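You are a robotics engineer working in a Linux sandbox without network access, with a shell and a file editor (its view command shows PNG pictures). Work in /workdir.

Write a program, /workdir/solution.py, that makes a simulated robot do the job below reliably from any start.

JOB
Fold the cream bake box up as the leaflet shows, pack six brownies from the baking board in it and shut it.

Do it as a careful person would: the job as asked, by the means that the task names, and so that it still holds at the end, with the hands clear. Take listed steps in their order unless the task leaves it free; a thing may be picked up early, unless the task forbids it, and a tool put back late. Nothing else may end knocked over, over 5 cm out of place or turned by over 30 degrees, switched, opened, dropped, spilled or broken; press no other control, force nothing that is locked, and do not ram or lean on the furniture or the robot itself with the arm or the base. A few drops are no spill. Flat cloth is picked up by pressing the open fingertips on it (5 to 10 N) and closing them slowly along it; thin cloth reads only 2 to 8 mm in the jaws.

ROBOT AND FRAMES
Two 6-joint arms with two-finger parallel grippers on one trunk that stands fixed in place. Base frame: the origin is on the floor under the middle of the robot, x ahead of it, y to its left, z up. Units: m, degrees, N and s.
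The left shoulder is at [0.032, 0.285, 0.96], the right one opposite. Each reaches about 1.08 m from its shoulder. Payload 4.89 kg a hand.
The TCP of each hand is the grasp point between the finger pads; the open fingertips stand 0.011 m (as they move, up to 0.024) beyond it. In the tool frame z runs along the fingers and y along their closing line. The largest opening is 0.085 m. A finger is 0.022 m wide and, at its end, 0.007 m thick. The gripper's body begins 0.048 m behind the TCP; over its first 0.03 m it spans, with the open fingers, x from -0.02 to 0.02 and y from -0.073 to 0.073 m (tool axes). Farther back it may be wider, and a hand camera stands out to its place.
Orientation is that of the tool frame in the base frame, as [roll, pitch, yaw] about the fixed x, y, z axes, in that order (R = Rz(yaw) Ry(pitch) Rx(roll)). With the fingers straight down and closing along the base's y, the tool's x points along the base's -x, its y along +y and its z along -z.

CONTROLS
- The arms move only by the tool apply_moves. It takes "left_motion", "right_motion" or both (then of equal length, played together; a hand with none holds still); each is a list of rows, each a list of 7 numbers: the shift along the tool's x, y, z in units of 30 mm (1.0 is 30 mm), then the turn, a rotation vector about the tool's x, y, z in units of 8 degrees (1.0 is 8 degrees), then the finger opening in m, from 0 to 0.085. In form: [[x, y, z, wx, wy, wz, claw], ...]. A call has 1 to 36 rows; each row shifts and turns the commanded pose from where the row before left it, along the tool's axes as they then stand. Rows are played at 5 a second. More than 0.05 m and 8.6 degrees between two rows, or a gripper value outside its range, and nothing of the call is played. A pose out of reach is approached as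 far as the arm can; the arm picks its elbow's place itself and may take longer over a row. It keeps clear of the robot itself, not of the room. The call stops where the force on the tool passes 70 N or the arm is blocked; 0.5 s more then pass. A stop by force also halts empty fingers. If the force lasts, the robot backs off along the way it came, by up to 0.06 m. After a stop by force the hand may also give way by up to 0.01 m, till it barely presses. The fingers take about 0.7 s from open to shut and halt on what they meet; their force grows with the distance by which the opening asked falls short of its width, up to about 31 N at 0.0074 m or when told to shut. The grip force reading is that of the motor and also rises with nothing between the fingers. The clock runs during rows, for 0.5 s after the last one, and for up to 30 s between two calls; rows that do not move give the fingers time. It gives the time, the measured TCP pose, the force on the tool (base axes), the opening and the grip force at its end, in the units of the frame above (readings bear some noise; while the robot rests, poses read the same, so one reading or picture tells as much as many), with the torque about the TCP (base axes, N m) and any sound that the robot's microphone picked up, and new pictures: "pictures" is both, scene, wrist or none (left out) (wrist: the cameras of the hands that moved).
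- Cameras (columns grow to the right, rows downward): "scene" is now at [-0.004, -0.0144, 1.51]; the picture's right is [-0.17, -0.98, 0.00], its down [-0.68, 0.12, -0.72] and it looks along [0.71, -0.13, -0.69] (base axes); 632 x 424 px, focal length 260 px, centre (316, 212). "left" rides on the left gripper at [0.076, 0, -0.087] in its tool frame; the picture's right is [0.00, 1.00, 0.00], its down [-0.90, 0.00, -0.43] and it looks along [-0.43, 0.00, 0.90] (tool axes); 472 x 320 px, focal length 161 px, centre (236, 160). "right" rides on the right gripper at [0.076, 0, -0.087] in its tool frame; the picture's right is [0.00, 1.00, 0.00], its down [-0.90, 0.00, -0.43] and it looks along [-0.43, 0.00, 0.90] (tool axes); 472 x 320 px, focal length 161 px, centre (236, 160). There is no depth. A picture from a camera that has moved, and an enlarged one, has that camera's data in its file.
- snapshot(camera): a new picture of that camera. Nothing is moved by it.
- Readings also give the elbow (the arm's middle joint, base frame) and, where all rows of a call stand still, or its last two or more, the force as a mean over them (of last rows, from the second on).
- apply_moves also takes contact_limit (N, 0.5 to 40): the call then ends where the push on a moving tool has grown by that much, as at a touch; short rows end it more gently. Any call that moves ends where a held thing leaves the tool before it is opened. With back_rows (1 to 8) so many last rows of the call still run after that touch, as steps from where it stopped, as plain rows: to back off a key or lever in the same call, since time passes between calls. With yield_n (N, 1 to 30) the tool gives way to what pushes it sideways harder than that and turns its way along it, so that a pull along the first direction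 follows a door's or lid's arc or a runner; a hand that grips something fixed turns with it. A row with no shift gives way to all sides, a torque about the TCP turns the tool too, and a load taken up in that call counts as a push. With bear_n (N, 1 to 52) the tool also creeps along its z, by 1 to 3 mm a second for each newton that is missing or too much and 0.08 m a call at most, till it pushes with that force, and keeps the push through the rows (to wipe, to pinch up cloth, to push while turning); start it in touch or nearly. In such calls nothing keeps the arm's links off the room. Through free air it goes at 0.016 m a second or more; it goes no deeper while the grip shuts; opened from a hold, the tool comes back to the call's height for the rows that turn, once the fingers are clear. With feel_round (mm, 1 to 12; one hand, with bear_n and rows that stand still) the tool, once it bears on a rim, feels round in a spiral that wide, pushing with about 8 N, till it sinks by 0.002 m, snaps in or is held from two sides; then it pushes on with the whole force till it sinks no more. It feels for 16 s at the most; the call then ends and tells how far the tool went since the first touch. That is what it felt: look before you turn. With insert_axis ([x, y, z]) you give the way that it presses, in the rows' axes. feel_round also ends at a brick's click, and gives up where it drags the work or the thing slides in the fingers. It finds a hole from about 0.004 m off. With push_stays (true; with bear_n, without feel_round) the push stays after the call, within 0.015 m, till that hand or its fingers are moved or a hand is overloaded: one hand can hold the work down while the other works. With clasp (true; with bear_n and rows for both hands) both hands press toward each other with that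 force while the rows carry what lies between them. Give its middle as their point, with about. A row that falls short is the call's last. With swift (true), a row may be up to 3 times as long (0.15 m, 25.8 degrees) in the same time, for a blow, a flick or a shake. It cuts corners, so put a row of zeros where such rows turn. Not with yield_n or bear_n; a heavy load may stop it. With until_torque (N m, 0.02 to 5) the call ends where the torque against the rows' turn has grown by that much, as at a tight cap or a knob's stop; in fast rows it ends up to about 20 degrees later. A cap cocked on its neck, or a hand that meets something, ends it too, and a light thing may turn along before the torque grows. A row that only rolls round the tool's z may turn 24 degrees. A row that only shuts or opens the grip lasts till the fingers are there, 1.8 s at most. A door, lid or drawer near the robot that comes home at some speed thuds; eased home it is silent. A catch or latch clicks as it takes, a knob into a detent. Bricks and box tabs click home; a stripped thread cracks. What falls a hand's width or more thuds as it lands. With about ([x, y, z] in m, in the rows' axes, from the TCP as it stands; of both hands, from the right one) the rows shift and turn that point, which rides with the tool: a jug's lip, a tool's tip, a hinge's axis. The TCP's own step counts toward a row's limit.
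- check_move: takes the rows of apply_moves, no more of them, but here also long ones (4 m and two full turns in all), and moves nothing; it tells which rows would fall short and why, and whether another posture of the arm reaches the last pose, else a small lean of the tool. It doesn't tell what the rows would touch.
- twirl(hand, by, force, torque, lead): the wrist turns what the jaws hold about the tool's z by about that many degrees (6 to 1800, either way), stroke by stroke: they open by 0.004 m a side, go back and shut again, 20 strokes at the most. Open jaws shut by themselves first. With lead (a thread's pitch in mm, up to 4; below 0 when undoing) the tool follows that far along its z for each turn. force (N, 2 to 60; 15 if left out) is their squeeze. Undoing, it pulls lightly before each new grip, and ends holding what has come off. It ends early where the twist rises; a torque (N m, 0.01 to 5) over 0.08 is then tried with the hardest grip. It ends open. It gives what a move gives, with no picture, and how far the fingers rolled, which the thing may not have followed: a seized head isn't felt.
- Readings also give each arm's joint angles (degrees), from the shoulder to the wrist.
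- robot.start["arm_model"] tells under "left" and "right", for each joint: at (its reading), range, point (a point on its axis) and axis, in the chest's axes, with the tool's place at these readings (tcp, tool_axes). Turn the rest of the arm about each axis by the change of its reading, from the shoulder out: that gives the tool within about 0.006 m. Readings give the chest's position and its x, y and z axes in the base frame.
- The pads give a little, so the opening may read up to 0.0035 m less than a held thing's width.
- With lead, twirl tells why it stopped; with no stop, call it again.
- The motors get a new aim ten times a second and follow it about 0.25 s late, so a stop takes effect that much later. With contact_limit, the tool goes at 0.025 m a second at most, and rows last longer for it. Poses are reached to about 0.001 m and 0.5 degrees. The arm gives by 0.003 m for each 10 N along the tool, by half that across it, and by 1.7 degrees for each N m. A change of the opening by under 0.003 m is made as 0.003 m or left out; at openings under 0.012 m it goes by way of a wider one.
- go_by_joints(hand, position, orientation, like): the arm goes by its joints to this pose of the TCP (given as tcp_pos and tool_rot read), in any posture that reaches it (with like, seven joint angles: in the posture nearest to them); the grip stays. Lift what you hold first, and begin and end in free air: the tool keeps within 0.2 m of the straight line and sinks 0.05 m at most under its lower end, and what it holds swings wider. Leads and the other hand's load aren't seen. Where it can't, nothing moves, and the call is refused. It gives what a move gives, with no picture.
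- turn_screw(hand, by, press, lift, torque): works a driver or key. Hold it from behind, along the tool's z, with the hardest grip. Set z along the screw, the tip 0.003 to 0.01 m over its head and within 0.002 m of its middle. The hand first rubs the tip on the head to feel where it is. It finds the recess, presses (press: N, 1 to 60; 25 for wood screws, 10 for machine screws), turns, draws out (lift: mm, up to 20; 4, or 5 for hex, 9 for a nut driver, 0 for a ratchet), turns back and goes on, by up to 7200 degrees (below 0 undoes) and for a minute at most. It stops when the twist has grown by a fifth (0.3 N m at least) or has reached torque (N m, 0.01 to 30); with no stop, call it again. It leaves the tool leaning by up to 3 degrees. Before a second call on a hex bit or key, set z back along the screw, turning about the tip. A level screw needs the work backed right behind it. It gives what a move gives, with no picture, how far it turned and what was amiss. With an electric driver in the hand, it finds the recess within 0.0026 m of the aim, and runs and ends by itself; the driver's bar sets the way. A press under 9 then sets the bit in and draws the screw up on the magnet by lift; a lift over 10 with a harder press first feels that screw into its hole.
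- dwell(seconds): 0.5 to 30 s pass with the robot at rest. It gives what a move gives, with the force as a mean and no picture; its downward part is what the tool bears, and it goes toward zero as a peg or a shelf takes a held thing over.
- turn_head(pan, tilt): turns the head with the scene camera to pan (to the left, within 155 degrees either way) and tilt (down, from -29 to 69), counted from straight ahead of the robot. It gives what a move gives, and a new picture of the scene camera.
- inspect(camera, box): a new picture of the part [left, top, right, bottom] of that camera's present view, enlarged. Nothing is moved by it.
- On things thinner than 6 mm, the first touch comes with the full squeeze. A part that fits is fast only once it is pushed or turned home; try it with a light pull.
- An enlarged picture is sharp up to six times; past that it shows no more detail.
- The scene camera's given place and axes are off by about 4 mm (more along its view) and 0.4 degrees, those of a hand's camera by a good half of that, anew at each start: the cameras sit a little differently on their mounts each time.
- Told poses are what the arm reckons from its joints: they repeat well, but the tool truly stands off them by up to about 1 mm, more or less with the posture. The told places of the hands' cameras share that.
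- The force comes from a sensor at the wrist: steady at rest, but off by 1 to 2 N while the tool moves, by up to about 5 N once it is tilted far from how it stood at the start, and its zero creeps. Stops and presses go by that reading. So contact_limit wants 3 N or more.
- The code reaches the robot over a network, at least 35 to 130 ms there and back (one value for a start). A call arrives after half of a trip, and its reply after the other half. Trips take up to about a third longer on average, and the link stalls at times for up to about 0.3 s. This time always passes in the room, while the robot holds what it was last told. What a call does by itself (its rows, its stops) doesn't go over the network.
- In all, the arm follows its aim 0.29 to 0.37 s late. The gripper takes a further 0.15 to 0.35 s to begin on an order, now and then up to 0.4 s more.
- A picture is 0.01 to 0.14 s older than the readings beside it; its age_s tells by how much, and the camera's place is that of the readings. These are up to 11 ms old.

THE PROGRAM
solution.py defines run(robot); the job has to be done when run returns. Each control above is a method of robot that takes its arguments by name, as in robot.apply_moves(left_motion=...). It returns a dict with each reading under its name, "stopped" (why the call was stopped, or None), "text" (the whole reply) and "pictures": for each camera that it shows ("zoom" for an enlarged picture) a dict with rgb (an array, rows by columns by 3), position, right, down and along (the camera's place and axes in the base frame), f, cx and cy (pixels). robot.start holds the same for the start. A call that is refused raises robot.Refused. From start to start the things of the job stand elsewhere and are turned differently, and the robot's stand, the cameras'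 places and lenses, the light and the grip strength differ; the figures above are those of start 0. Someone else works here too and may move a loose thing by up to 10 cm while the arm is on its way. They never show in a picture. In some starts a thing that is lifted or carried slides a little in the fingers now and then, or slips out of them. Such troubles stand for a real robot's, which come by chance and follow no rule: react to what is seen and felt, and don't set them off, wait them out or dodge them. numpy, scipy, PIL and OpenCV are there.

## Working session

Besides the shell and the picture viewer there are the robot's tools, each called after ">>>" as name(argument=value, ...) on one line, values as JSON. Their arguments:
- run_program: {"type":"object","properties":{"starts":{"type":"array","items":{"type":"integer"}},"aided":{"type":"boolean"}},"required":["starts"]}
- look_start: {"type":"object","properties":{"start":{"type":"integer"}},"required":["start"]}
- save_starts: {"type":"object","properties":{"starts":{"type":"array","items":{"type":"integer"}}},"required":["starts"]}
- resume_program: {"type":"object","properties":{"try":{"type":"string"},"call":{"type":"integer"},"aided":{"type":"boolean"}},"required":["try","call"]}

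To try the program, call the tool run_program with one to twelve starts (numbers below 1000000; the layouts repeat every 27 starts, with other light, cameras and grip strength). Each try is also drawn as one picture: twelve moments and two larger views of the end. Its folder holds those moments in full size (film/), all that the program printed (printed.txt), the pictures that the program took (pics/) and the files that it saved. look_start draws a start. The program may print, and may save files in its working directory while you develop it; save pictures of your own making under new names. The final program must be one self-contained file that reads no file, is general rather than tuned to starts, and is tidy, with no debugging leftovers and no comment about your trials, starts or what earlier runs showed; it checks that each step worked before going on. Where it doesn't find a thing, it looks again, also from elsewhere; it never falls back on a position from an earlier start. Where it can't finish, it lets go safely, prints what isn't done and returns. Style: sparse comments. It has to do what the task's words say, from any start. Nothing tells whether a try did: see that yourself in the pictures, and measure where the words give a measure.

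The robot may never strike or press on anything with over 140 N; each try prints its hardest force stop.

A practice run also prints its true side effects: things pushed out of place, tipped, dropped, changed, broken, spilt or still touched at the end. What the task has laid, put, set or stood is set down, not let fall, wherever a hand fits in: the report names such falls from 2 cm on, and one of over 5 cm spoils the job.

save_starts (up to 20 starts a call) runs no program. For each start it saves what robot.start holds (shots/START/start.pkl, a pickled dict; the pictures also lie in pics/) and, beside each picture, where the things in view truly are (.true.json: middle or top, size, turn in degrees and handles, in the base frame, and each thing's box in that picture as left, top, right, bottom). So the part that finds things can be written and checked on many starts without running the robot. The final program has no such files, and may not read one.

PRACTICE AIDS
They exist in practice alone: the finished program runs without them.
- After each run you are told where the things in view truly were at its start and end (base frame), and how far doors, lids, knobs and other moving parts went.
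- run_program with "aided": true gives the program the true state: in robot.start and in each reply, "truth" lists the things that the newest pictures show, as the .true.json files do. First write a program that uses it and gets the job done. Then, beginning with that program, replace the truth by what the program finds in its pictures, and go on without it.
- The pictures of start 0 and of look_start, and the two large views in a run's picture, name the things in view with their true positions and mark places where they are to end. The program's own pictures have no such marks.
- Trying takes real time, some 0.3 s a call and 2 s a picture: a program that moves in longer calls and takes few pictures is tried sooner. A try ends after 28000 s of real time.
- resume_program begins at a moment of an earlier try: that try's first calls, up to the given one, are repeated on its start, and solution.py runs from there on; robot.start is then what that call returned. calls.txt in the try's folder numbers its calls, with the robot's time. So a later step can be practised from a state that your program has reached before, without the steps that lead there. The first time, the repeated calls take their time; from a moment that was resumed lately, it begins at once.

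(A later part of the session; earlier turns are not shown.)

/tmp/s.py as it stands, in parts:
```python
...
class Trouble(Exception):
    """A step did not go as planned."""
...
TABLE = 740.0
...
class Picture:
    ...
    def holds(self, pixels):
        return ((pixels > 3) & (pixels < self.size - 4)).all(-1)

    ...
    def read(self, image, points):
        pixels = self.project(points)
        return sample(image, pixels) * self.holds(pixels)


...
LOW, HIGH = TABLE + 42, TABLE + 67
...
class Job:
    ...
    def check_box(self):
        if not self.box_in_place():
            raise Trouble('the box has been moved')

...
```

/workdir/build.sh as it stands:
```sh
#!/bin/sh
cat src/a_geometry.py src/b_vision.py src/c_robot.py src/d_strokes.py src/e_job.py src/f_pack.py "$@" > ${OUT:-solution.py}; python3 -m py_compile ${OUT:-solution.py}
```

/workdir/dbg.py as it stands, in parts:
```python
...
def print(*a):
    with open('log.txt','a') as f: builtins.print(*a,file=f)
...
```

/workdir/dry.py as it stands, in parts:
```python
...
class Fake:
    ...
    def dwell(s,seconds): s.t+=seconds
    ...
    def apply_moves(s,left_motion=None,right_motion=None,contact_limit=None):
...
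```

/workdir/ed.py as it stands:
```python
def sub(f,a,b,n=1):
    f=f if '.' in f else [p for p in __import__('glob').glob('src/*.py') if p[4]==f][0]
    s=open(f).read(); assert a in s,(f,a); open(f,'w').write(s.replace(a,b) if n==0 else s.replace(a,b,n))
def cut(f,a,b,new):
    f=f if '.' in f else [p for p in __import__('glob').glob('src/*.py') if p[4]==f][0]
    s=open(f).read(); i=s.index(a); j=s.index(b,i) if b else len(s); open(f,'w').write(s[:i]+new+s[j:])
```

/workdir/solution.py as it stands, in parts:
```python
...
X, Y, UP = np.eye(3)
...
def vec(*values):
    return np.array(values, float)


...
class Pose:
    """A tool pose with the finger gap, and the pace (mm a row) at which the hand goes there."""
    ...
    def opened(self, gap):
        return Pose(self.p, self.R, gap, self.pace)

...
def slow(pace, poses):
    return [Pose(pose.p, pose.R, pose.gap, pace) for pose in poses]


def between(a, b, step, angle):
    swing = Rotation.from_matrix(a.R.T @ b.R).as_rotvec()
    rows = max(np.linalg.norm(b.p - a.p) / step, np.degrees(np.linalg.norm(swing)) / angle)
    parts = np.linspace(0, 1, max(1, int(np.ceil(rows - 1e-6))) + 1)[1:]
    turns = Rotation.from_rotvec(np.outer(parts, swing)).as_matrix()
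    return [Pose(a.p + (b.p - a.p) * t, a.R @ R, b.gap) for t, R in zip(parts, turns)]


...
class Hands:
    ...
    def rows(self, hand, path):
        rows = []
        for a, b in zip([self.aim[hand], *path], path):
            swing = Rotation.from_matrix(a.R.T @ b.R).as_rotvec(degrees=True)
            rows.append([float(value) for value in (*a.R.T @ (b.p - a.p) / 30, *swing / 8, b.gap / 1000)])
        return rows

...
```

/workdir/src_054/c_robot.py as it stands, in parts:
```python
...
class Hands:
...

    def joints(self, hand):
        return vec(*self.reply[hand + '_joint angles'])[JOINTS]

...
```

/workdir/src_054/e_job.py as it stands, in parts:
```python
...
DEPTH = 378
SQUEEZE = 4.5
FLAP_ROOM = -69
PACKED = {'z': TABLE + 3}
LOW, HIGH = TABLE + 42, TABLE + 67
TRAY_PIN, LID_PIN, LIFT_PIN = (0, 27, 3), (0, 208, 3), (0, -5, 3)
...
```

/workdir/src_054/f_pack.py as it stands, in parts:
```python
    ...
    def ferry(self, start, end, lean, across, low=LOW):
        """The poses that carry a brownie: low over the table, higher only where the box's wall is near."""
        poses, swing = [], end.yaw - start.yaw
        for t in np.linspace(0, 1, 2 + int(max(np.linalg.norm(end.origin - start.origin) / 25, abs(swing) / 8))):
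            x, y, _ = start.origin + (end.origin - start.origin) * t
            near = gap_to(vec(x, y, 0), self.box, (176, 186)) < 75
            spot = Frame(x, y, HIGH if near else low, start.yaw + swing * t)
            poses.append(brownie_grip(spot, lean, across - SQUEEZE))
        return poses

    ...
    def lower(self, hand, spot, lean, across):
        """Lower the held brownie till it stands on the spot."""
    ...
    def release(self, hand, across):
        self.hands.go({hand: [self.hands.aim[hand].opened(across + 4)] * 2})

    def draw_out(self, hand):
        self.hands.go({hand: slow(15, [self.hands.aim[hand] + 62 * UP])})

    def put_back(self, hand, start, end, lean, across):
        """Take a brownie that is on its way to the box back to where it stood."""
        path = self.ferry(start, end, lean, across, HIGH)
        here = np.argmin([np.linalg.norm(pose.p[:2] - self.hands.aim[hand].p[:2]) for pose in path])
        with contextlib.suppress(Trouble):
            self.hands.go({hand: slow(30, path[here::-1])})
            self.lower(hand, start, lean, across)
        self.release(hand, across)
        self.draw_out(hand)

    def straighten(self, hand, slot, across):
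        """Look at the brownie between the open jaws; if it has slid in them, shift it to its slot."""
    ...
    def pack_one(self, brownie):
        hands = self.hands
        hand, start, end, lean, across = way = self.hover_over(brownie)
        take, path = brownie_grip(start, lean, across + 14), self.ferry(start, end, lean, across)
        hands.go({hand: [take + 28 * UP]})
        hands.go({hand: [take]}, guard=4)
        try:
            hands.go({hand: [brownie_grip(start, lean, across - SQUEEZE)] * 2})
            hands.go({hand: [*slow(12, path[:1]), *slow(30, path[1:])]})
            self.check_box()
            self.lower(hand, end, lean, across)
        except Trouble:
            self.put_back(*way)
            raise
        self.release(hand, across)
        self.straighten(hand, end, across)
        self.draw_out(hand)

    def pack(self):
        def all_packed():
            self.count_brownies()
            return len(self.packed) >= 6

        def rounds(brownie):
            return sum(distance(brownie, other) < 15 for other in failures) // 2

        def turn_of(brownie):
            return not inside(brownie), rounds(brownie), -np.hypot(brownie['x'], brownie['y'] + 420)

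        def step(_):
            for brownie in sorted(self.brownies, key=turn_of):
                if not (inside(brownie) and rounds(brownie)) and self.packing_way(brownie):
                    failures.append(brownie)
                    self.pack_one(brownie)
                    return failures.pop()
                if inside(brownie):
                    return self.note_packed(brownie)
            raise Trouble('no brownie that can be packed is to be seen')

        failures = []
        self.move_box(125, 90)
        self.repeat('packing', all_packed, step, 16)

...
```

```bash
cd /workdir; cp solution.py final_054.py; cat > slip.py <<'E'

def run(robot):
    np.set_printoptions(suppress=True,precision=1,linewidth=200,legacy='1.25')
    R0=dict(robot.start); r=robot.dwell(seconds=.5) if 'right_tcp_pos' not in R0 else R0
    def pose(r): return Pose(vec(*r['right_tcp_pos'])*1000,Rotation.from_euler('xyz',r['right_tool_rot'],degrees=True).as_matrix(),r['right_finger_gap']*1000)
    aim=[pose(r)]
    def go(path):
        path=[p for a,b in zip([aim[0],*path],path) for p in between(a,b,b.pace,8)]; rows=[]
        for a,b in zip([aim[0],*path],path):
            rows.append([float(v) for v in (*a.R.T@(b.p-a.p)/30,*Rotation.from_matrix(a.R.T@b.R).as_rotvec(degrees=True)/8,b.gap/1000)])
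        r=robot.apply_moves(right_motion=rows); aim[0]=path[-1] if not r['stopped'] else pose(r).opened(path[-1].gap)
        return r
    def tell(tag,r):
        q=robot.snapshot(camera='right'); p=pose(r)
        bs=[(p.R.T@(vec(*b['centre'])*1000-p.p),b) for b in q['truth'] if b['name']=='brownie']
        o,b=min(bs,key=lambda x:np.linalg.norm(x[0])) if bs else (None,{})
        print(tag,'t',r['time_s'],'gap %.1f'%p.gap,'grip',r['right_grasp_force'],'F',r['right_wrist_force'],'z %.0f'%p.p[2],'rel',o,b.get('size'),(r['stopped'] or '')[:60])
    tell('start',r); a=aim[0]; G=GAP
    tell('squeezed',go([a.opened(G)]*2)); a=a.opened(G)
    tell('lift',go(slow(12,[a+32*UP])))
    for k in range(4): tell('wait',robot.dwell(seconds=1))
    for k in range(2):
        tell('move',go(slow(30,[a+vec(-40,100,32)]))); tell('move',go(slow(30,[a+32*UP])))
    for k in range(2): tell('wait',robot.dwell(seconds=5))
    tell('down',go(slow(10,[a+1*UP])))
    for g in (54,52,50,48,46,44,42):
        go([a.opened(62)]*2); tell(f'g{g}',go([a.opened(g)]*5))
E
echo "GAP=47.5" > /tmp/g.py; sh build.sh slip.py /tmp/g.py
```

```text
(no output)
```

>>> resume_program(try="054_start110", call=332, aided=true)

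```text
start 110: the program ran to its end; ended at 698 s after 48 calls; force stops 0; side effects: bake brownie1 is still touched; picture: runs/055_start110/film.png
truly, at the start (base frame, m): cream bake box middle [0.767, 0.048, 0.741], turned -14.0 degrees; brownie middle [0.909, -0.24, 0.761], turned 155.0 degrees; cream bake box inside top [0.768, 0.05, 0.743], turned -14.0 degrees; brownie middle [0.874, -0.315, 0.761], turned 155.0 degrees; brownie middle [0.77, -0.359, 0.761], turned 158.0 degrees; brownie middle [0.839, -0.39, 0.761], turned 155.0 degrees; brownie middle [0.805, -0.283, 0.761], turned 153.0 degrees; brownie middle [0.839, -0.208, 0.761], turned 151.0 degrees; cream bake box left side middle [0.659, 0.075, 0.741], turned to 0.0 degrees (shut 90.0, open 0.0); cream bake box left back ear middle [0.687, 0.189, 0.741], turned to 0.0 degrees (shut 90.0, open 0.0); cream bake box left front ear middle [0.63, -0.039, 0.741], turned to -0.0 degrees (shut 90.0, open 0.0); cream bake box left lid wing middle [0.725, 0.299, 0.741], turned to 0.0 degrees (shut 90.0, open 0.0); cream bake box back wall middle [0.796, 0.162, 0.741], turned to -0.0 degrees (shut 90.0, open 0.0); cream bake box front wall middle [0.739, -0.065, 0.741], turned to -0.0 degrees (shut 90.0, open 0.0); cream bake box lid middle [0.823, 0.271, 0.741], turned to 0.0 degrees (shut 90.0, open 0.0); cream bake box wall top middle [0.732, -0.093, 0.741], turned to -0.0 degrees (shut 90.0, open 0.0)
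truly, at the end (base frame, m): cream bake box middle [0.744, 0.041, 0.741], turned 91.0 degrees; brownie middle [0.789, 0.077, 0.754], turned -179.0 degrees; cream bake box inside top [0.742, 0.041, 0.743], turned 91.0 degrees; brownie middle [0.79, 0.011, 0.754], turned -179.0 degrees; brownie middle [0.841, -0.206, 0.761], turned 151.0 degrees; brownie middle [0.839, -0.39, 0.761], turned 155.0 degrees; brownie middle [0.805, -0.283, 0.761], turned 153.0 degrees; brownie middle [0.77, -0.359, 0.761], turned 158.0 degrees; baking board middle [0.839, -0.299, 0.745], turned 155.0 degrees; cream bake box left side middle [0.744, -0.045, 0.767], turned to 90.1 degrees (shut 90.0, open 0.0); cream bake box left front ear middle [0.833, -0.015, 0.767], turned to 89.6 degrees (shut 90.0, open 0.0); cream bake box wall top middle [0.832, 0.042, 0.792], turned to 93.9 degrees (shut 90.0, open 0.0); cream bake box front wall middle [0.835, 0.042, 0.767], turned to 89.5 degrees (shut 90.0, open 0.0); cream bake box inner wall middle [0.828, 0.042, 0.767], turned to 85.3 degrees (shut 90.0, open 0.0); cream bake box left back ear middle [0.655, -0.018, 0.767], turned to 88.0 degrees (shut 90.0, open 0.0); cream bake box back wall middle [0.628, 0.04, 0.751], turned to 21.8 degrees (shut 90.0, open 0.0)
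truly, parts that move: cream bake box left side turns from 90 (shut) to 0 (open) degrees: 0 at the start, 0 to 150.2 on the way, 90.1 at the end; cream bake box left back ear turns from 90 (shut) to 0 (open) degrees: 0 at the start, -41.1 to 89.1 on the way, 88 at the end; cream bake box left front ear turns from 90 (shut) to 0 (open) degrees: -0 at the start, -41.2 to 90 on the way, 89.6 at the end; cream bake box left lid wing turns from 90 (shut) to 0 (open) degrees: 0 at the start, 0 to 41.2 on the way, 41.2 at the end; cream bake box back wall turns from 90 (shut) to 0 (open) degrees: -0 at the start, -0 to 22.1 on the way, 21.8 at the end; cream bake box front wall turns from 90 (shut) to 0 (open) degrees: -0 at the start, -0.2 to 90.5 on the way, 89.5 at the end; cream bake box lid turns from 90 (shut) to 0 (open) degrees: 0 at the start, 0 to 12.3 on the way, 12.3 at the end; cream bake box wall top turns from 90 (shut) to 0 (open) degrees: -0 at the start, -0 to 93.9 on the way, 93.9 at the end
start t 640.0 gap 65.9 grip 0.0 F [0.2, 0.0, 0.1] z 779 rel [-0.2 -1.6 18.8] [0.043, 0.052, 0.023] 
squeezed t 642.2 gap 48.8 grip 3.9 F [0.5, -0.1, -0.1] z 779 rel [-0.3  0.6 18.5] [0.043, 0.052, 0.023] stopped in row 2 (right hand): the held thing left the tool;
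lift t 643.7 gap 48.3 grip 2.3 F [0.4, 0.2, -1.0] z 811 rel [-0.7  0.6 17.5] [0.043, 0.052, 0.023] 
wait t 645.4 gap 48.3 grip 2.2 F [0.3, 0.1, -0.8] z 811 rel [ 0.1  0.1 17.7] [0.043, 0.052, 0.023] 
wait t 647.1 gap 48.3 grip 1.9 F [0.6, 0.1, -1.1] z 811 rel [ 0.2  0.1 17.8] [0.043, 0.052, 0.023] 
wait t 648.8 gap 48.3 grip 2.2 F [0.3, 0.3, -1.0] z 811 rel [ 0.2  0.1 17.8] [0.043, 0.052, 0.023] 
wait t 650.5 gap 48.3 grip 1.9 F [0.4, 0.1, -1.0] z 811 rel [ 0.2  0.1 17.8] [0.043, 0.052, 0.023] 
move t 652.2 gap 48.3 grip 2.0 F [0.2, 0.1, -1.0] z 811 rel [ 0.2 -0.1 17.8] [0.043, 0.052, 0.023] 
move t 653.9 gap 48.3 grip 2.2 F [0.4, 0.2, -1.0] z 811 rel [-0.3  0.3 18.2] [0.043, 0.052, 0.023] 
move t 655.6 gap 48.3 grip 1.5 F [-0.1, -0.2, -0.8] z 811 rel [-0.2  0.7 17.8] [0.043, 0.052, 0.023] 
move t 657.3 gap 48.3 grip 2.3 F [-0.1, 0.2, -0.5] z 811 rel [-0.3  0.1 18.4] [0.043, 0.052, 0.023] 
wait t 663.0 gap 48.3 grip 1.4 F [0.3, 0.3, -0.7] z 811 rel [ 0.1  0.9 18.4] [0.043, 0.052, 0.023] 
wait t 668.8 gap 48.3 grip 1.9 F [0.3, 0.3, -0.6] z 811 rel [ 0.1  0.9 18.4] [0.043, 0.052, 0.023] 
down t 670.7 gap 48.3 grip 2.0 F [0.2, 0.2, -1.0] z 780 rel [ 0.2  0.9 17.7] [0.043, 0.052, 0.023] 
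g54 t 674.1 gap 54.1 grip 0.0 F [0.4, 0.3, -0.1] z 779 rel [ 0.2  0.7 18.7] [0.043, 0.052, 0.023] 
g52 t 677.8 gap 52.0 grip 0.1 F [0.4, 0.4, -0.2] z 779 rel [ 0.2  0.7 18.7] [0.043, 0.052, 0.023] 
g50 t 682.1 gap 50.4 grip 0.5 F [0.2, 0.2, 0.1] z 779 rel [ 0.1  0.7 18.8] [0.043, 0.052, 0.023] 
g48 t 685.7 gap 48.8 grip 1.4 F [0.1, 0.4, 0.4] z 779 rel [-0.5 -0.2 18.3] [0.043, 0.052, 0.023] stopped in row 5 (right hand): the held thing left the tool;
g46 t 689.5 gap 46.7 grip 3.1 F [-0.4, 0.2, 0.5] z 779 rel [ 0.2  0.8 18.8] [0.043, 0.052, 0.023] 
g44 t 693.4 gap 45.6 grip 4.8 F [0.5, 0.3, 1.2] z 780 rel [ 0.5  0.6 19.5] [0.043, 0.052, 0.023] 
g42 t 697.4 gap 44.5 grip 7.2 F [0.0, 0.0, 2.5] z 780 rel [ 0.5  0.6 19.8] [0.043, 0.052, 0.023]
```

```bash
cd /workdir; python3 - <<'E'
s=open('slip.py').read()
s=s[:s.index("    tell('start'")]+'''    a=aim[0]
    for g in GAP:
        go([a.opened(66)]*2); r=go([a.opened(g)]*2); tell(f'g{g}',r); tell('  lift',go(slow(12,[a.opened(g)+32*UP]))); go(slow(10,[a.opened(g)+1*UP]))
    go([a.opened(66)]*3); go([a.opened(66)+80*UP])
'''
open('slip2.py','w').write(s)
E
echo "GAP=(45.5,45.5,45.5,43,41)" > /tmp/g.py; sh build.sh slip2.py /tmp/g.py
```

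```text
(no output)
```

>>> resume_program(try="054_start110", call=332, aided=true)

```text
start 110: the program ran to its end; ended at 675 s after 32 calls; force stops 0; side effects: none; picture: runs/056_start110/film.png
truly, at the start (base frame, m): cream bake box middle [0.767, 0.048, 0.741], turned -14.0 degrees; brownie middle [0.909, -0.24, 0.761], turned 155.0 degrees; cream bake box inside top [0.768, 0.05, 0.743], turned -14.0 degrees; brownie middle [0.874, -0.315, 0.761], turned 155.0 degrees; brownie middle [0.77, -0.359, 0.761], turned 158.0 degrees; brownie middle [0.839, -0.39, 0.761], turned 155.0 degrees; brownie middle [0.805, -0.283, 0.761], turned 153.0 degrees; brownie middle [0.839, -0.208, 0.761], turned 151.0 degrees; cream bake box left side middle [0.659, 0.075, 0.741], turned to 0.0 degrees (shut 90.0, open 0.0); cream bake box left back ear middle [0.687, 0.189, 0.741], turned to 0.0 degrees (shut 90.0, open 0.0); cream bake box left front ear middle [0.63, -0.039, 0.741], turned to -0.0 degrees (shut 90.0, open 0.0); cream bake box left lid wing middle [0.725, 0.299, 0.741], turned to 0.0 degrees (shut 90.0, open 0.0); cream bake box back wall middle [0.796, 0.162, 0.741], turned to -0.0 degrees (shut 90.0, open 0.0); cream bake box front wall middle [0.739, -0.065, 0.741], turned to -0.0 degrees (shut 90.0, open 0.0); cream bake box lid middle [0.823, 0.271, 0.741], turned to 0.0 degrees (shut 90.0, open 0.0); cream bake box wall top middle [0.732, -0.093, 0.741], turned to -0.0 degrees (shut 90.0, open 0.0)
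truly, at the end (base frame, m): cream bake box middle [0.744, 0.041, 0.741], turned 91.0 degrees; brownie middle [0.789, 0.077, 0.754], turned -179.0 degrees; cream bake box inside top [0.742, 0.041, 0.743], turned 91.0 degrees; brownie middle [0.79, 0.011, 0.754], turned -179.0 degrees; brownie middle [0.842, -0.206, 0.761], turned 151.0 degrees; brownie middle [0.839, -0.39, 0.761], turned 155.0 degrees; brownie middle [0.805, -0.283, 0.761], turned 153.0 degrees; brownie middle [0.77, -0.359, 0.761], turned 158.0 degrees; baking board middle [0.839, -0.299, 0.745], turned 155.0 degrees; cream bake box left side middle [0.744, -0.045, 0.767], turned to 90.1 degrees (shut 90.0, open 0.0); cream bake box wall top middle [0.832, 0.042, 0.792], turned to 93.9 degrees (shut 90.0, open 0.0); cream bake box front wall middle [0.835, 0.042, 0.767], turned to 89.5 degrees (shut 90.0, open 0.0); cream bake box inner wall middle [0.828, 0.042, 0.767], turned to 85.3 degrees (shut 90.0, open 0.0); cream bake box left back ear middle [0.655, -0.018, 0.767], turned to 88.0 degrees (shut 90.0, open 0.0); cream bake box back wall middle [0.628, 0.04, 0.751], turned to 21.8 degrees (shut 90.0, open 0.0); cream bake box left lid wing middle [0.526, -0.058, 0.805], turned to 41.2 degrees (shut 90.0, open 0.0)
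truly, parts that move: cream bake box left side turns from 90 (shut) to 0 (open) degrees: 0 at the start, 0 to 90.1 on the way, 90.1 at the end; cream bake box left back ear turns from 90 (shut) to 0 (open) degrees: 0 at the start, 0 to 88 on the way, 88 at the end; cream bake box left front ear turns from 90 (shut) to 0 (open) degrees: -0 at the start, -0 to -0 on the way, -0 at the end; cream bake box left lid wing turns from 90 (shut) to 0 (open) degrees: 0 at the start, 0 to 41.2 on the way, 41.2 at the end; cream bake box back wall turns from 90 (shut) to 0 (open) degrees: -0 at the start, -0 to 21.8 on the way, 21.8 at the end; cream bake box front wall turns from 90 (shut) to 0 (open) degrees: -0 at the start, -0 to 89.5 on the way, 89.5 at the end; cream bake box lid turns from 90 (shut) to 0 (open) degrees: 0 at the start, 0 to 0 on the way, 0 at the end; cream bake box wall top turns from 90 (shut) to 0 (open) degrees: -0 at the start, -0 to 93.9 on the way, 93.9 at the end
g45.5 t 642.8 gap 46.4 grip 4.5 F [-0.3, 0.0, 2.5] z 780 rel [ 0.1  0.2 19.6] [0.043, 0.052, 0.023] 
  lift t 644.2 gap 46.4 grip 3.7 F [0.3, 0.4, -1.2] z 811 rel [ 0.5  0.1 19.1] [0.043, 0.052, 0.023] 
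g45.5 t 649.5 gap 46.7 grip 4.0 F [0.7, 0.0, 0.7] z 779 rel [-0.2  0.5 18.4] [0.043, 0.052, 0.023] 
  lift t 651.0 gap 46.7 grip 3.5 F [0.2, 0.1, -1.2] z 810 rel [-0.6  0.8 18. ] [0.043, 0.052, 0.023] 
g45.5 t 656.1 gap 46.7 grip 4.0 F [0.8, 0.4, 1.2] z 779 rel [-0.2  0.3 18.8] [0.043, 0.052, 0.023] 
  lift t 657.6 gap 46.7 grip 2.7 F [0.2, 0.0, -0.8] z 810 rel [-0.5  0.7 18.5] [0.043, 0.052, 0.023] 
g43 t 662.2 gap 45.6 grip 5.7 F [1.1, 0.2, 2.0] z 779 rel [-0.   0.6 18.7] [0.043, 0.052, 0.023] 
  lift t 663.6 gap 45.1 grip 4.9 F [0.2, 0.4, -1.1] z 810 rel [-0.7  1.1 18.5] [0.043, 0.052, 0.023] 
g41 t 669.6 gap 43.5 grip 8.1 F [0.1, 0.1, 1.9] z 779 rel [-0.8  0.4 19. ] [0.043, 0.052, 0.023] 
  lift t 671.1 gap 43.5 grip 8.1 F [0.3, 0.2, -1.1] z 810 rel [-0.7  0.2 18. ] [0.043, 0.052, 0.023]
```

```bash
cd /workdir; export OMP_NUM_THREADS=1; python3 - <<'E'
from ed import *
sub('e',"SQUEEZE = 4.5","SQUEEZE = 6.5")
sub('e',"LOW, HIGH = TABLE + 42, TABLE + 67","LOW, HIGH = TABLE + 42, TABLE + 63")
sub('c','''    def joints(self, hand):''','''    def holds(self, hand):
        return self.reply[hand + '_grasp_force'] > 1

    def joints(self, hand):''')
sub('f',"(176, 186)) < 75","(176, 186)) < 80")
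sub('f',"slow(30, path[here::-1])","slow(30, [path[here], path[here], *path[here::-1]])")
cut('f','''            hands.go({hand: [*slow(12, path[:1])''','    def pack(self):','''            hands.go({hand: [*slow(12, path[:1]), *slow(30, path[1:]), *slow(8, [path[-1] + -16 * UP])]})
            held = hands.holds(hand)
            if held:
                self.check_box()
                self.lower(hand, end, lean, across)
        except Trouble:
            self.put_back(*way)
            raise
        self.release(hand, across)
        if not held:
            raise Trouble('the brownie has slipped out of the fingers')
        self.straighten(hand, end, across)
        self.draw_out(hand)

''')
E
sed -n '/def pack_one/,/def pack(self/p' src/f_pack.py; grep -n "grasp_force\|finger_gap" dry.py
```

```text
    def pack_one(self, brownie):
        hands = self.hands
        hand, start, end, lean, across = way = self.hover_over(brownie)
        take, path = brownie_grip(start, lean, across + 14), self.ferry(start, end, lean, across)
        hands.go({hand: [take + 28 * UP]})
        hands.go({hand: [take]}, guard=4)
        try:
            hands.go({hand: [brownie_grip(start, lean, across - SQUEEZE)] * 2})
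            hands.go({hand: [*slow(12, path[:1]), *slow(30, path[1:]), *slow(8, [path[-1] + -16 * UP])]})
            held = hands.holds(hand)
            if held:
                self.check_box()
                self.lower(hand, end, lean, across)
        except Trouble:
            self.put_back(*way)
            raise
        self.release(hand, across)
        if not held:
            raise Trouble('the brownie has slipped out of the fingers')
        self.straighten(hand, end, across)
        self.draw_out(hand)

    def pack(self):
54:            b=s.pose[h]; s.r.update({h+'_tcp_pos':list(b.p/1000),h+'_tool_rot':list(Rotation.from_matrix(b.R).as_euler('xyz',degrees=True)),h+'_finger_gap':max(b.gap,3)/1000,
```

```bash
cd /workdir; export OMP_NUM_THREADS=1; sed -i "54s/h+'_finger_gap':/h+'_grasp_force':3,h+'_finger_gap':/" dry.py; python3 - <<'E'
from ed import *
sub('f',"path[-1] + -16 * UP","path[-1] + UP * -16")
E
sh build.sh; timeout 570 python3 dry.py > /tmp/dry_new.txt 2>&1; sed 's/.*|@[-0-9]* \([lr0-9]* [lr][0-9]*(.*\)|[^|]*t=/\1 t=/' /tmp/dry_new.txt | cut -c1-150
```

```text
l2 r12(33,-47) r12(-32,-48) r12(32,3) r12(-32,2) r12(32,53) r12(-32,52) t=680 looks=74 cpu=4 
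l2 r20(33,-47) r12(-32,-48) r12(32,3) r12(-32,2) r12(32,53) r12(-32,52) t=683 looks=74 cpu=5 
l2 r12(33,-47) r12(-32,-48) r12(32,3) r12(-32,2) r12(32,53) r12(-32,52) t=673 looks=74 cpu=4 
l r12(33,-47) r12(-32,-48) r12(32,3) r12(-32,2) r12(32,53) r12(-33,52) t=684 looks=74 cpu=4 
l2 r12(33,-47) r12(-32,-48) r12(32,3) r12(-32,2) r12(32,53) r12(-32,52) t=682 looks=74 cpu=5 
l2 r12(33,-47) r12(-32,-48) r12(32,3) r12(-32,2) r12(32,53) r12(-32,52) t=673 looks=74 cpu=4 
l2 r12(33,-47) r12(-32,-48) r12(32,3) r12(-32,2) r12(32,53) r12(-32,52) t=675 looks=74 cpu=4 
l2 r12(33,-47) r12(-32,-48) r12(32,3) r12(-32,2) r12(32,53) r12(-32,52) t=674 looks=74 cpu=4 
l2 r12(33,-47) r12(-32,-48) r12(32,3) r12(-32,2) r12(32,53) r12(-32,52) t=674 looks=74 cpu=4 
l2 r12(33,-47) r12(-32,-48) r12(32,3) r12(-32,2) r12(32,53) r12(-32,52) t=676 looks=74 cpu=4 
l r12(33,-47) r12(-32,-48) r12(32,3) r12(-32,2) r12(32,53) r12(-33,52) t=688 looks=74 cpu=4 front:arms-18
l2 r20(33,-47) r12(-32,-48) r12(32,3) r12(-32,2) r12(32,53) r12(-32,52) t=680 looks=74 cpu=5 
l r20(33,-47) r12(-32,-48) r12(32,3) r12(-32,2) r12(32,53) r12(-33,52) t=691 looks=74 cpu=5 
l r20(33,-47) r12(-32,-48) r12(32,3) r12(-32,2) r12(32,53) r12(-33,52) t=683 looks=74 cpu=5 
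l l12(33,-48) r12(-33,-47) l12(32,3) r12(-32,2) l12(32,52) r12(-33,53) t=712 looks=78 cpu=6 sides:leaflet-33 e_lid:leaflet-49 shut:leaflet-35
15 |l r l @0 l l r|r l l l r r|r r r r v1|@0 l r1|@0 l2 l r r r l|l r|@0 l2 r20*(28,-43) r20*(-28,-43) r12(32,11) r12(-32,10) r0(32,61) r0(-32,60)|l r
l r12(33,-47) r12(-32,-48) r12(32,3) r12(-32,2) r12(32,53) r12(-33,52) t=687 looks=74 cpu=5 
l2 r12(33,-47) r12(-32,-48) r12(32,3) r12(-32,2) r12(32,53) r12(-32,52) t=677 looks=74 cpu=5 
17 |l r l @120 l1 l r|r l l l r r|r r r r v1|@60 l r1|@60 l2 l r r r l|l r|@40 l2 r12*(28,-43) r12*(-28,-43) r12(32,11) r12(-32,10) r0(32,61) r0(-32,6
l2 r12(33,-47) r12(-32,-48) r12(32,3) r12(-32,2) r12(32,53) r12(-32,52) t=671 looks=74 cpu=4 
l r12(33,-47) r12(-32,-48) r12(32,3) r12(-32,2) r12(32,53) r12(-33,52) t=681 looks=74 cpu=5 
l2 r12(33,-47) r12(-32,-48) r12(32,3) r12(-32,2) r12(32,53) r12(-32,52) t=676 looks=74 cpu=4 
l2 r12(33,-47) r12(-32,-48) r12(32,3) r12(-32,2) r12(32,53) r12(-32,52) t=679 looks=74 cpu=5 
l2 r12(33,-47) r12(-32,-48) r12(32,3) r12(-32,2) r12(32,53) r12(-32,52) t=677 looks=74 cpu=4 
l2 r12(33,-47) r12(-32,-48) r12(32,3) r12(-32,2) r12(32,53) r12(-32,52) t=681 looks=74 cpu=5 
l2 r12(33,-47) r12(-32,-48) r12(32,3) r12(-32,2) r12(32,53) r12(-32,52) t=681 looks=74 cpu=4 
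l r12(33,-47) r12(-32,-48) r12(32,3) r12(-32,2) r12(32,53) r12(-33,52) t=690 looks=74 cpu=5 front:arms-18
```

```bash
cd /workdir; ls; wc solution.py; sh build.sh; wc solution.py
```

```text
__pycache__
build.sh
data.py
dbg.py
dev.sh
dry.py
ds
dsl.py
e1.py
e10.py
e11.py
e12.py
e13.py
e14.py
e15.py
e16.py
e17.py
e18.py
e2.py
e3.py
e4.py
e5.py
e6.py
e7.py
e8.py
e9.py
ed.py
ev.py
ev2.py
ev3.py
evt.py
ex.sh
faults.py
final_054.py
geo.py
job.py
kin.py
last.sh
layouts.pkl
layouts.py
lg.sh
lib.py
lib0.py
mk.sh
mkds.py
mont.py
ortho.py
ov.py
pics
pn.py
rl.py
runs
shots
show_truth.py
slip.py
slip2.py
solution.py
src
src_040
src_043
src_044
src_045
src_051
src_054
st.py
start0
summ.py
t1.py
t2.py
t3.py
t4.py
tab.py
v1.py
v2.py
v3.py
v4.py
Table 1.23x0.72, near edge x~0.61-0.68 parallel to y (layout 14: turned ~-42deg). Board often 2-5cm from blank's front end; leaflet foot ~0.38 behind near edge.
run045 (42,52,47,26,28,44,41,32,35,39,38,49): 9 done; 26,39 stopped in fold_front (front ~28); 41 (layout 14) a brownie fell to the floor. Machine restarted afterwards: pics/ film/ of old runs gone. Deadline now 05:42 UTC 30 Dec
045/41 cause: held check false negative -> parked with brownie -> jaws opened at rest. FIX: always set down; decide by look after release
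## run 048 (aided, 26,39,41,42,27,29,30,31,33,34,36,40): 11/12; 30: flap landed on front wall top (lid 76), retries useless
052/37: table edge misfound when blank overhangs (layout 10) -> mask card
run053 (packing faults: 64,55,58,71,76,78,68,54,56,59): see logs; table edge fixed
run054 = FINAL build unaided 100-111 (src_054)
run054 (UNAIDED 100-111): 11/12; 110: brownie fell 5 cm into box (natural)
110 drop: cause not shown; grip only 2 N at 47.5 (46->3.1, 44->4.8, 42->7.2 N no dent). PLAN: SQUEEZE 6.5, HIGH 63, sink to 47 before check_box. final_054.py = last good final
 1789 10675 87296 solution.py
 1789 10675 87296 solution.py
```

```bash
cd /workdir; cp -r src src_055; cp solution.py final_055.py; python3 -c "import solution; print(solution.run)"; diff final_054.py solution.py
```

```text
<function run at 0x7f6d48998900>
648a649,651
>     def holds(self, hand):
>         return self.reply[hand + '_grasp_force'] > 1
> 
988c991
< SQUEEZE = 4.5
---
> SQUEEZE = 6.5
991c994
< LOW, HIGH = TABLE + 42, TABLE + 67
---
> LOW, HIGH = TABLE + 42, TABLE + 63
1576c1579
<             near = gap_to(vec(x, y, 0), self.box, (176, 186)) < 75
---
>             near = gap_to(vec(x, y, 0), self.box, (176, 186)) < 80
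1636c1639
<             self.hands.go({hand: slow(30, path[here::-1])})
---
>             self.hands.go({hand: slow(30, [path[here], path[here], *path[here::-1]])})
1662,1664c1665,1669
<             hands.go({hand: [*slow(12, path[:1]), *slow(30, path[1:])]})
<             self.check_box()
<             self.lower(hand, end, lean, across)
---
>             hands.go({hand: [*slow(12, path[:1]), *slow(30, path[1:]), *slow(8, [path[-1] + UP * -16])]})
>             held = hands.holds(hand)
>             if held:
>                 self.check_box()
>                 self.lower(hand, end, lean, across)
1668a1674,1675
>         if not held:
>             raise Trouble('the brownie has slipped out of the fingers')
```

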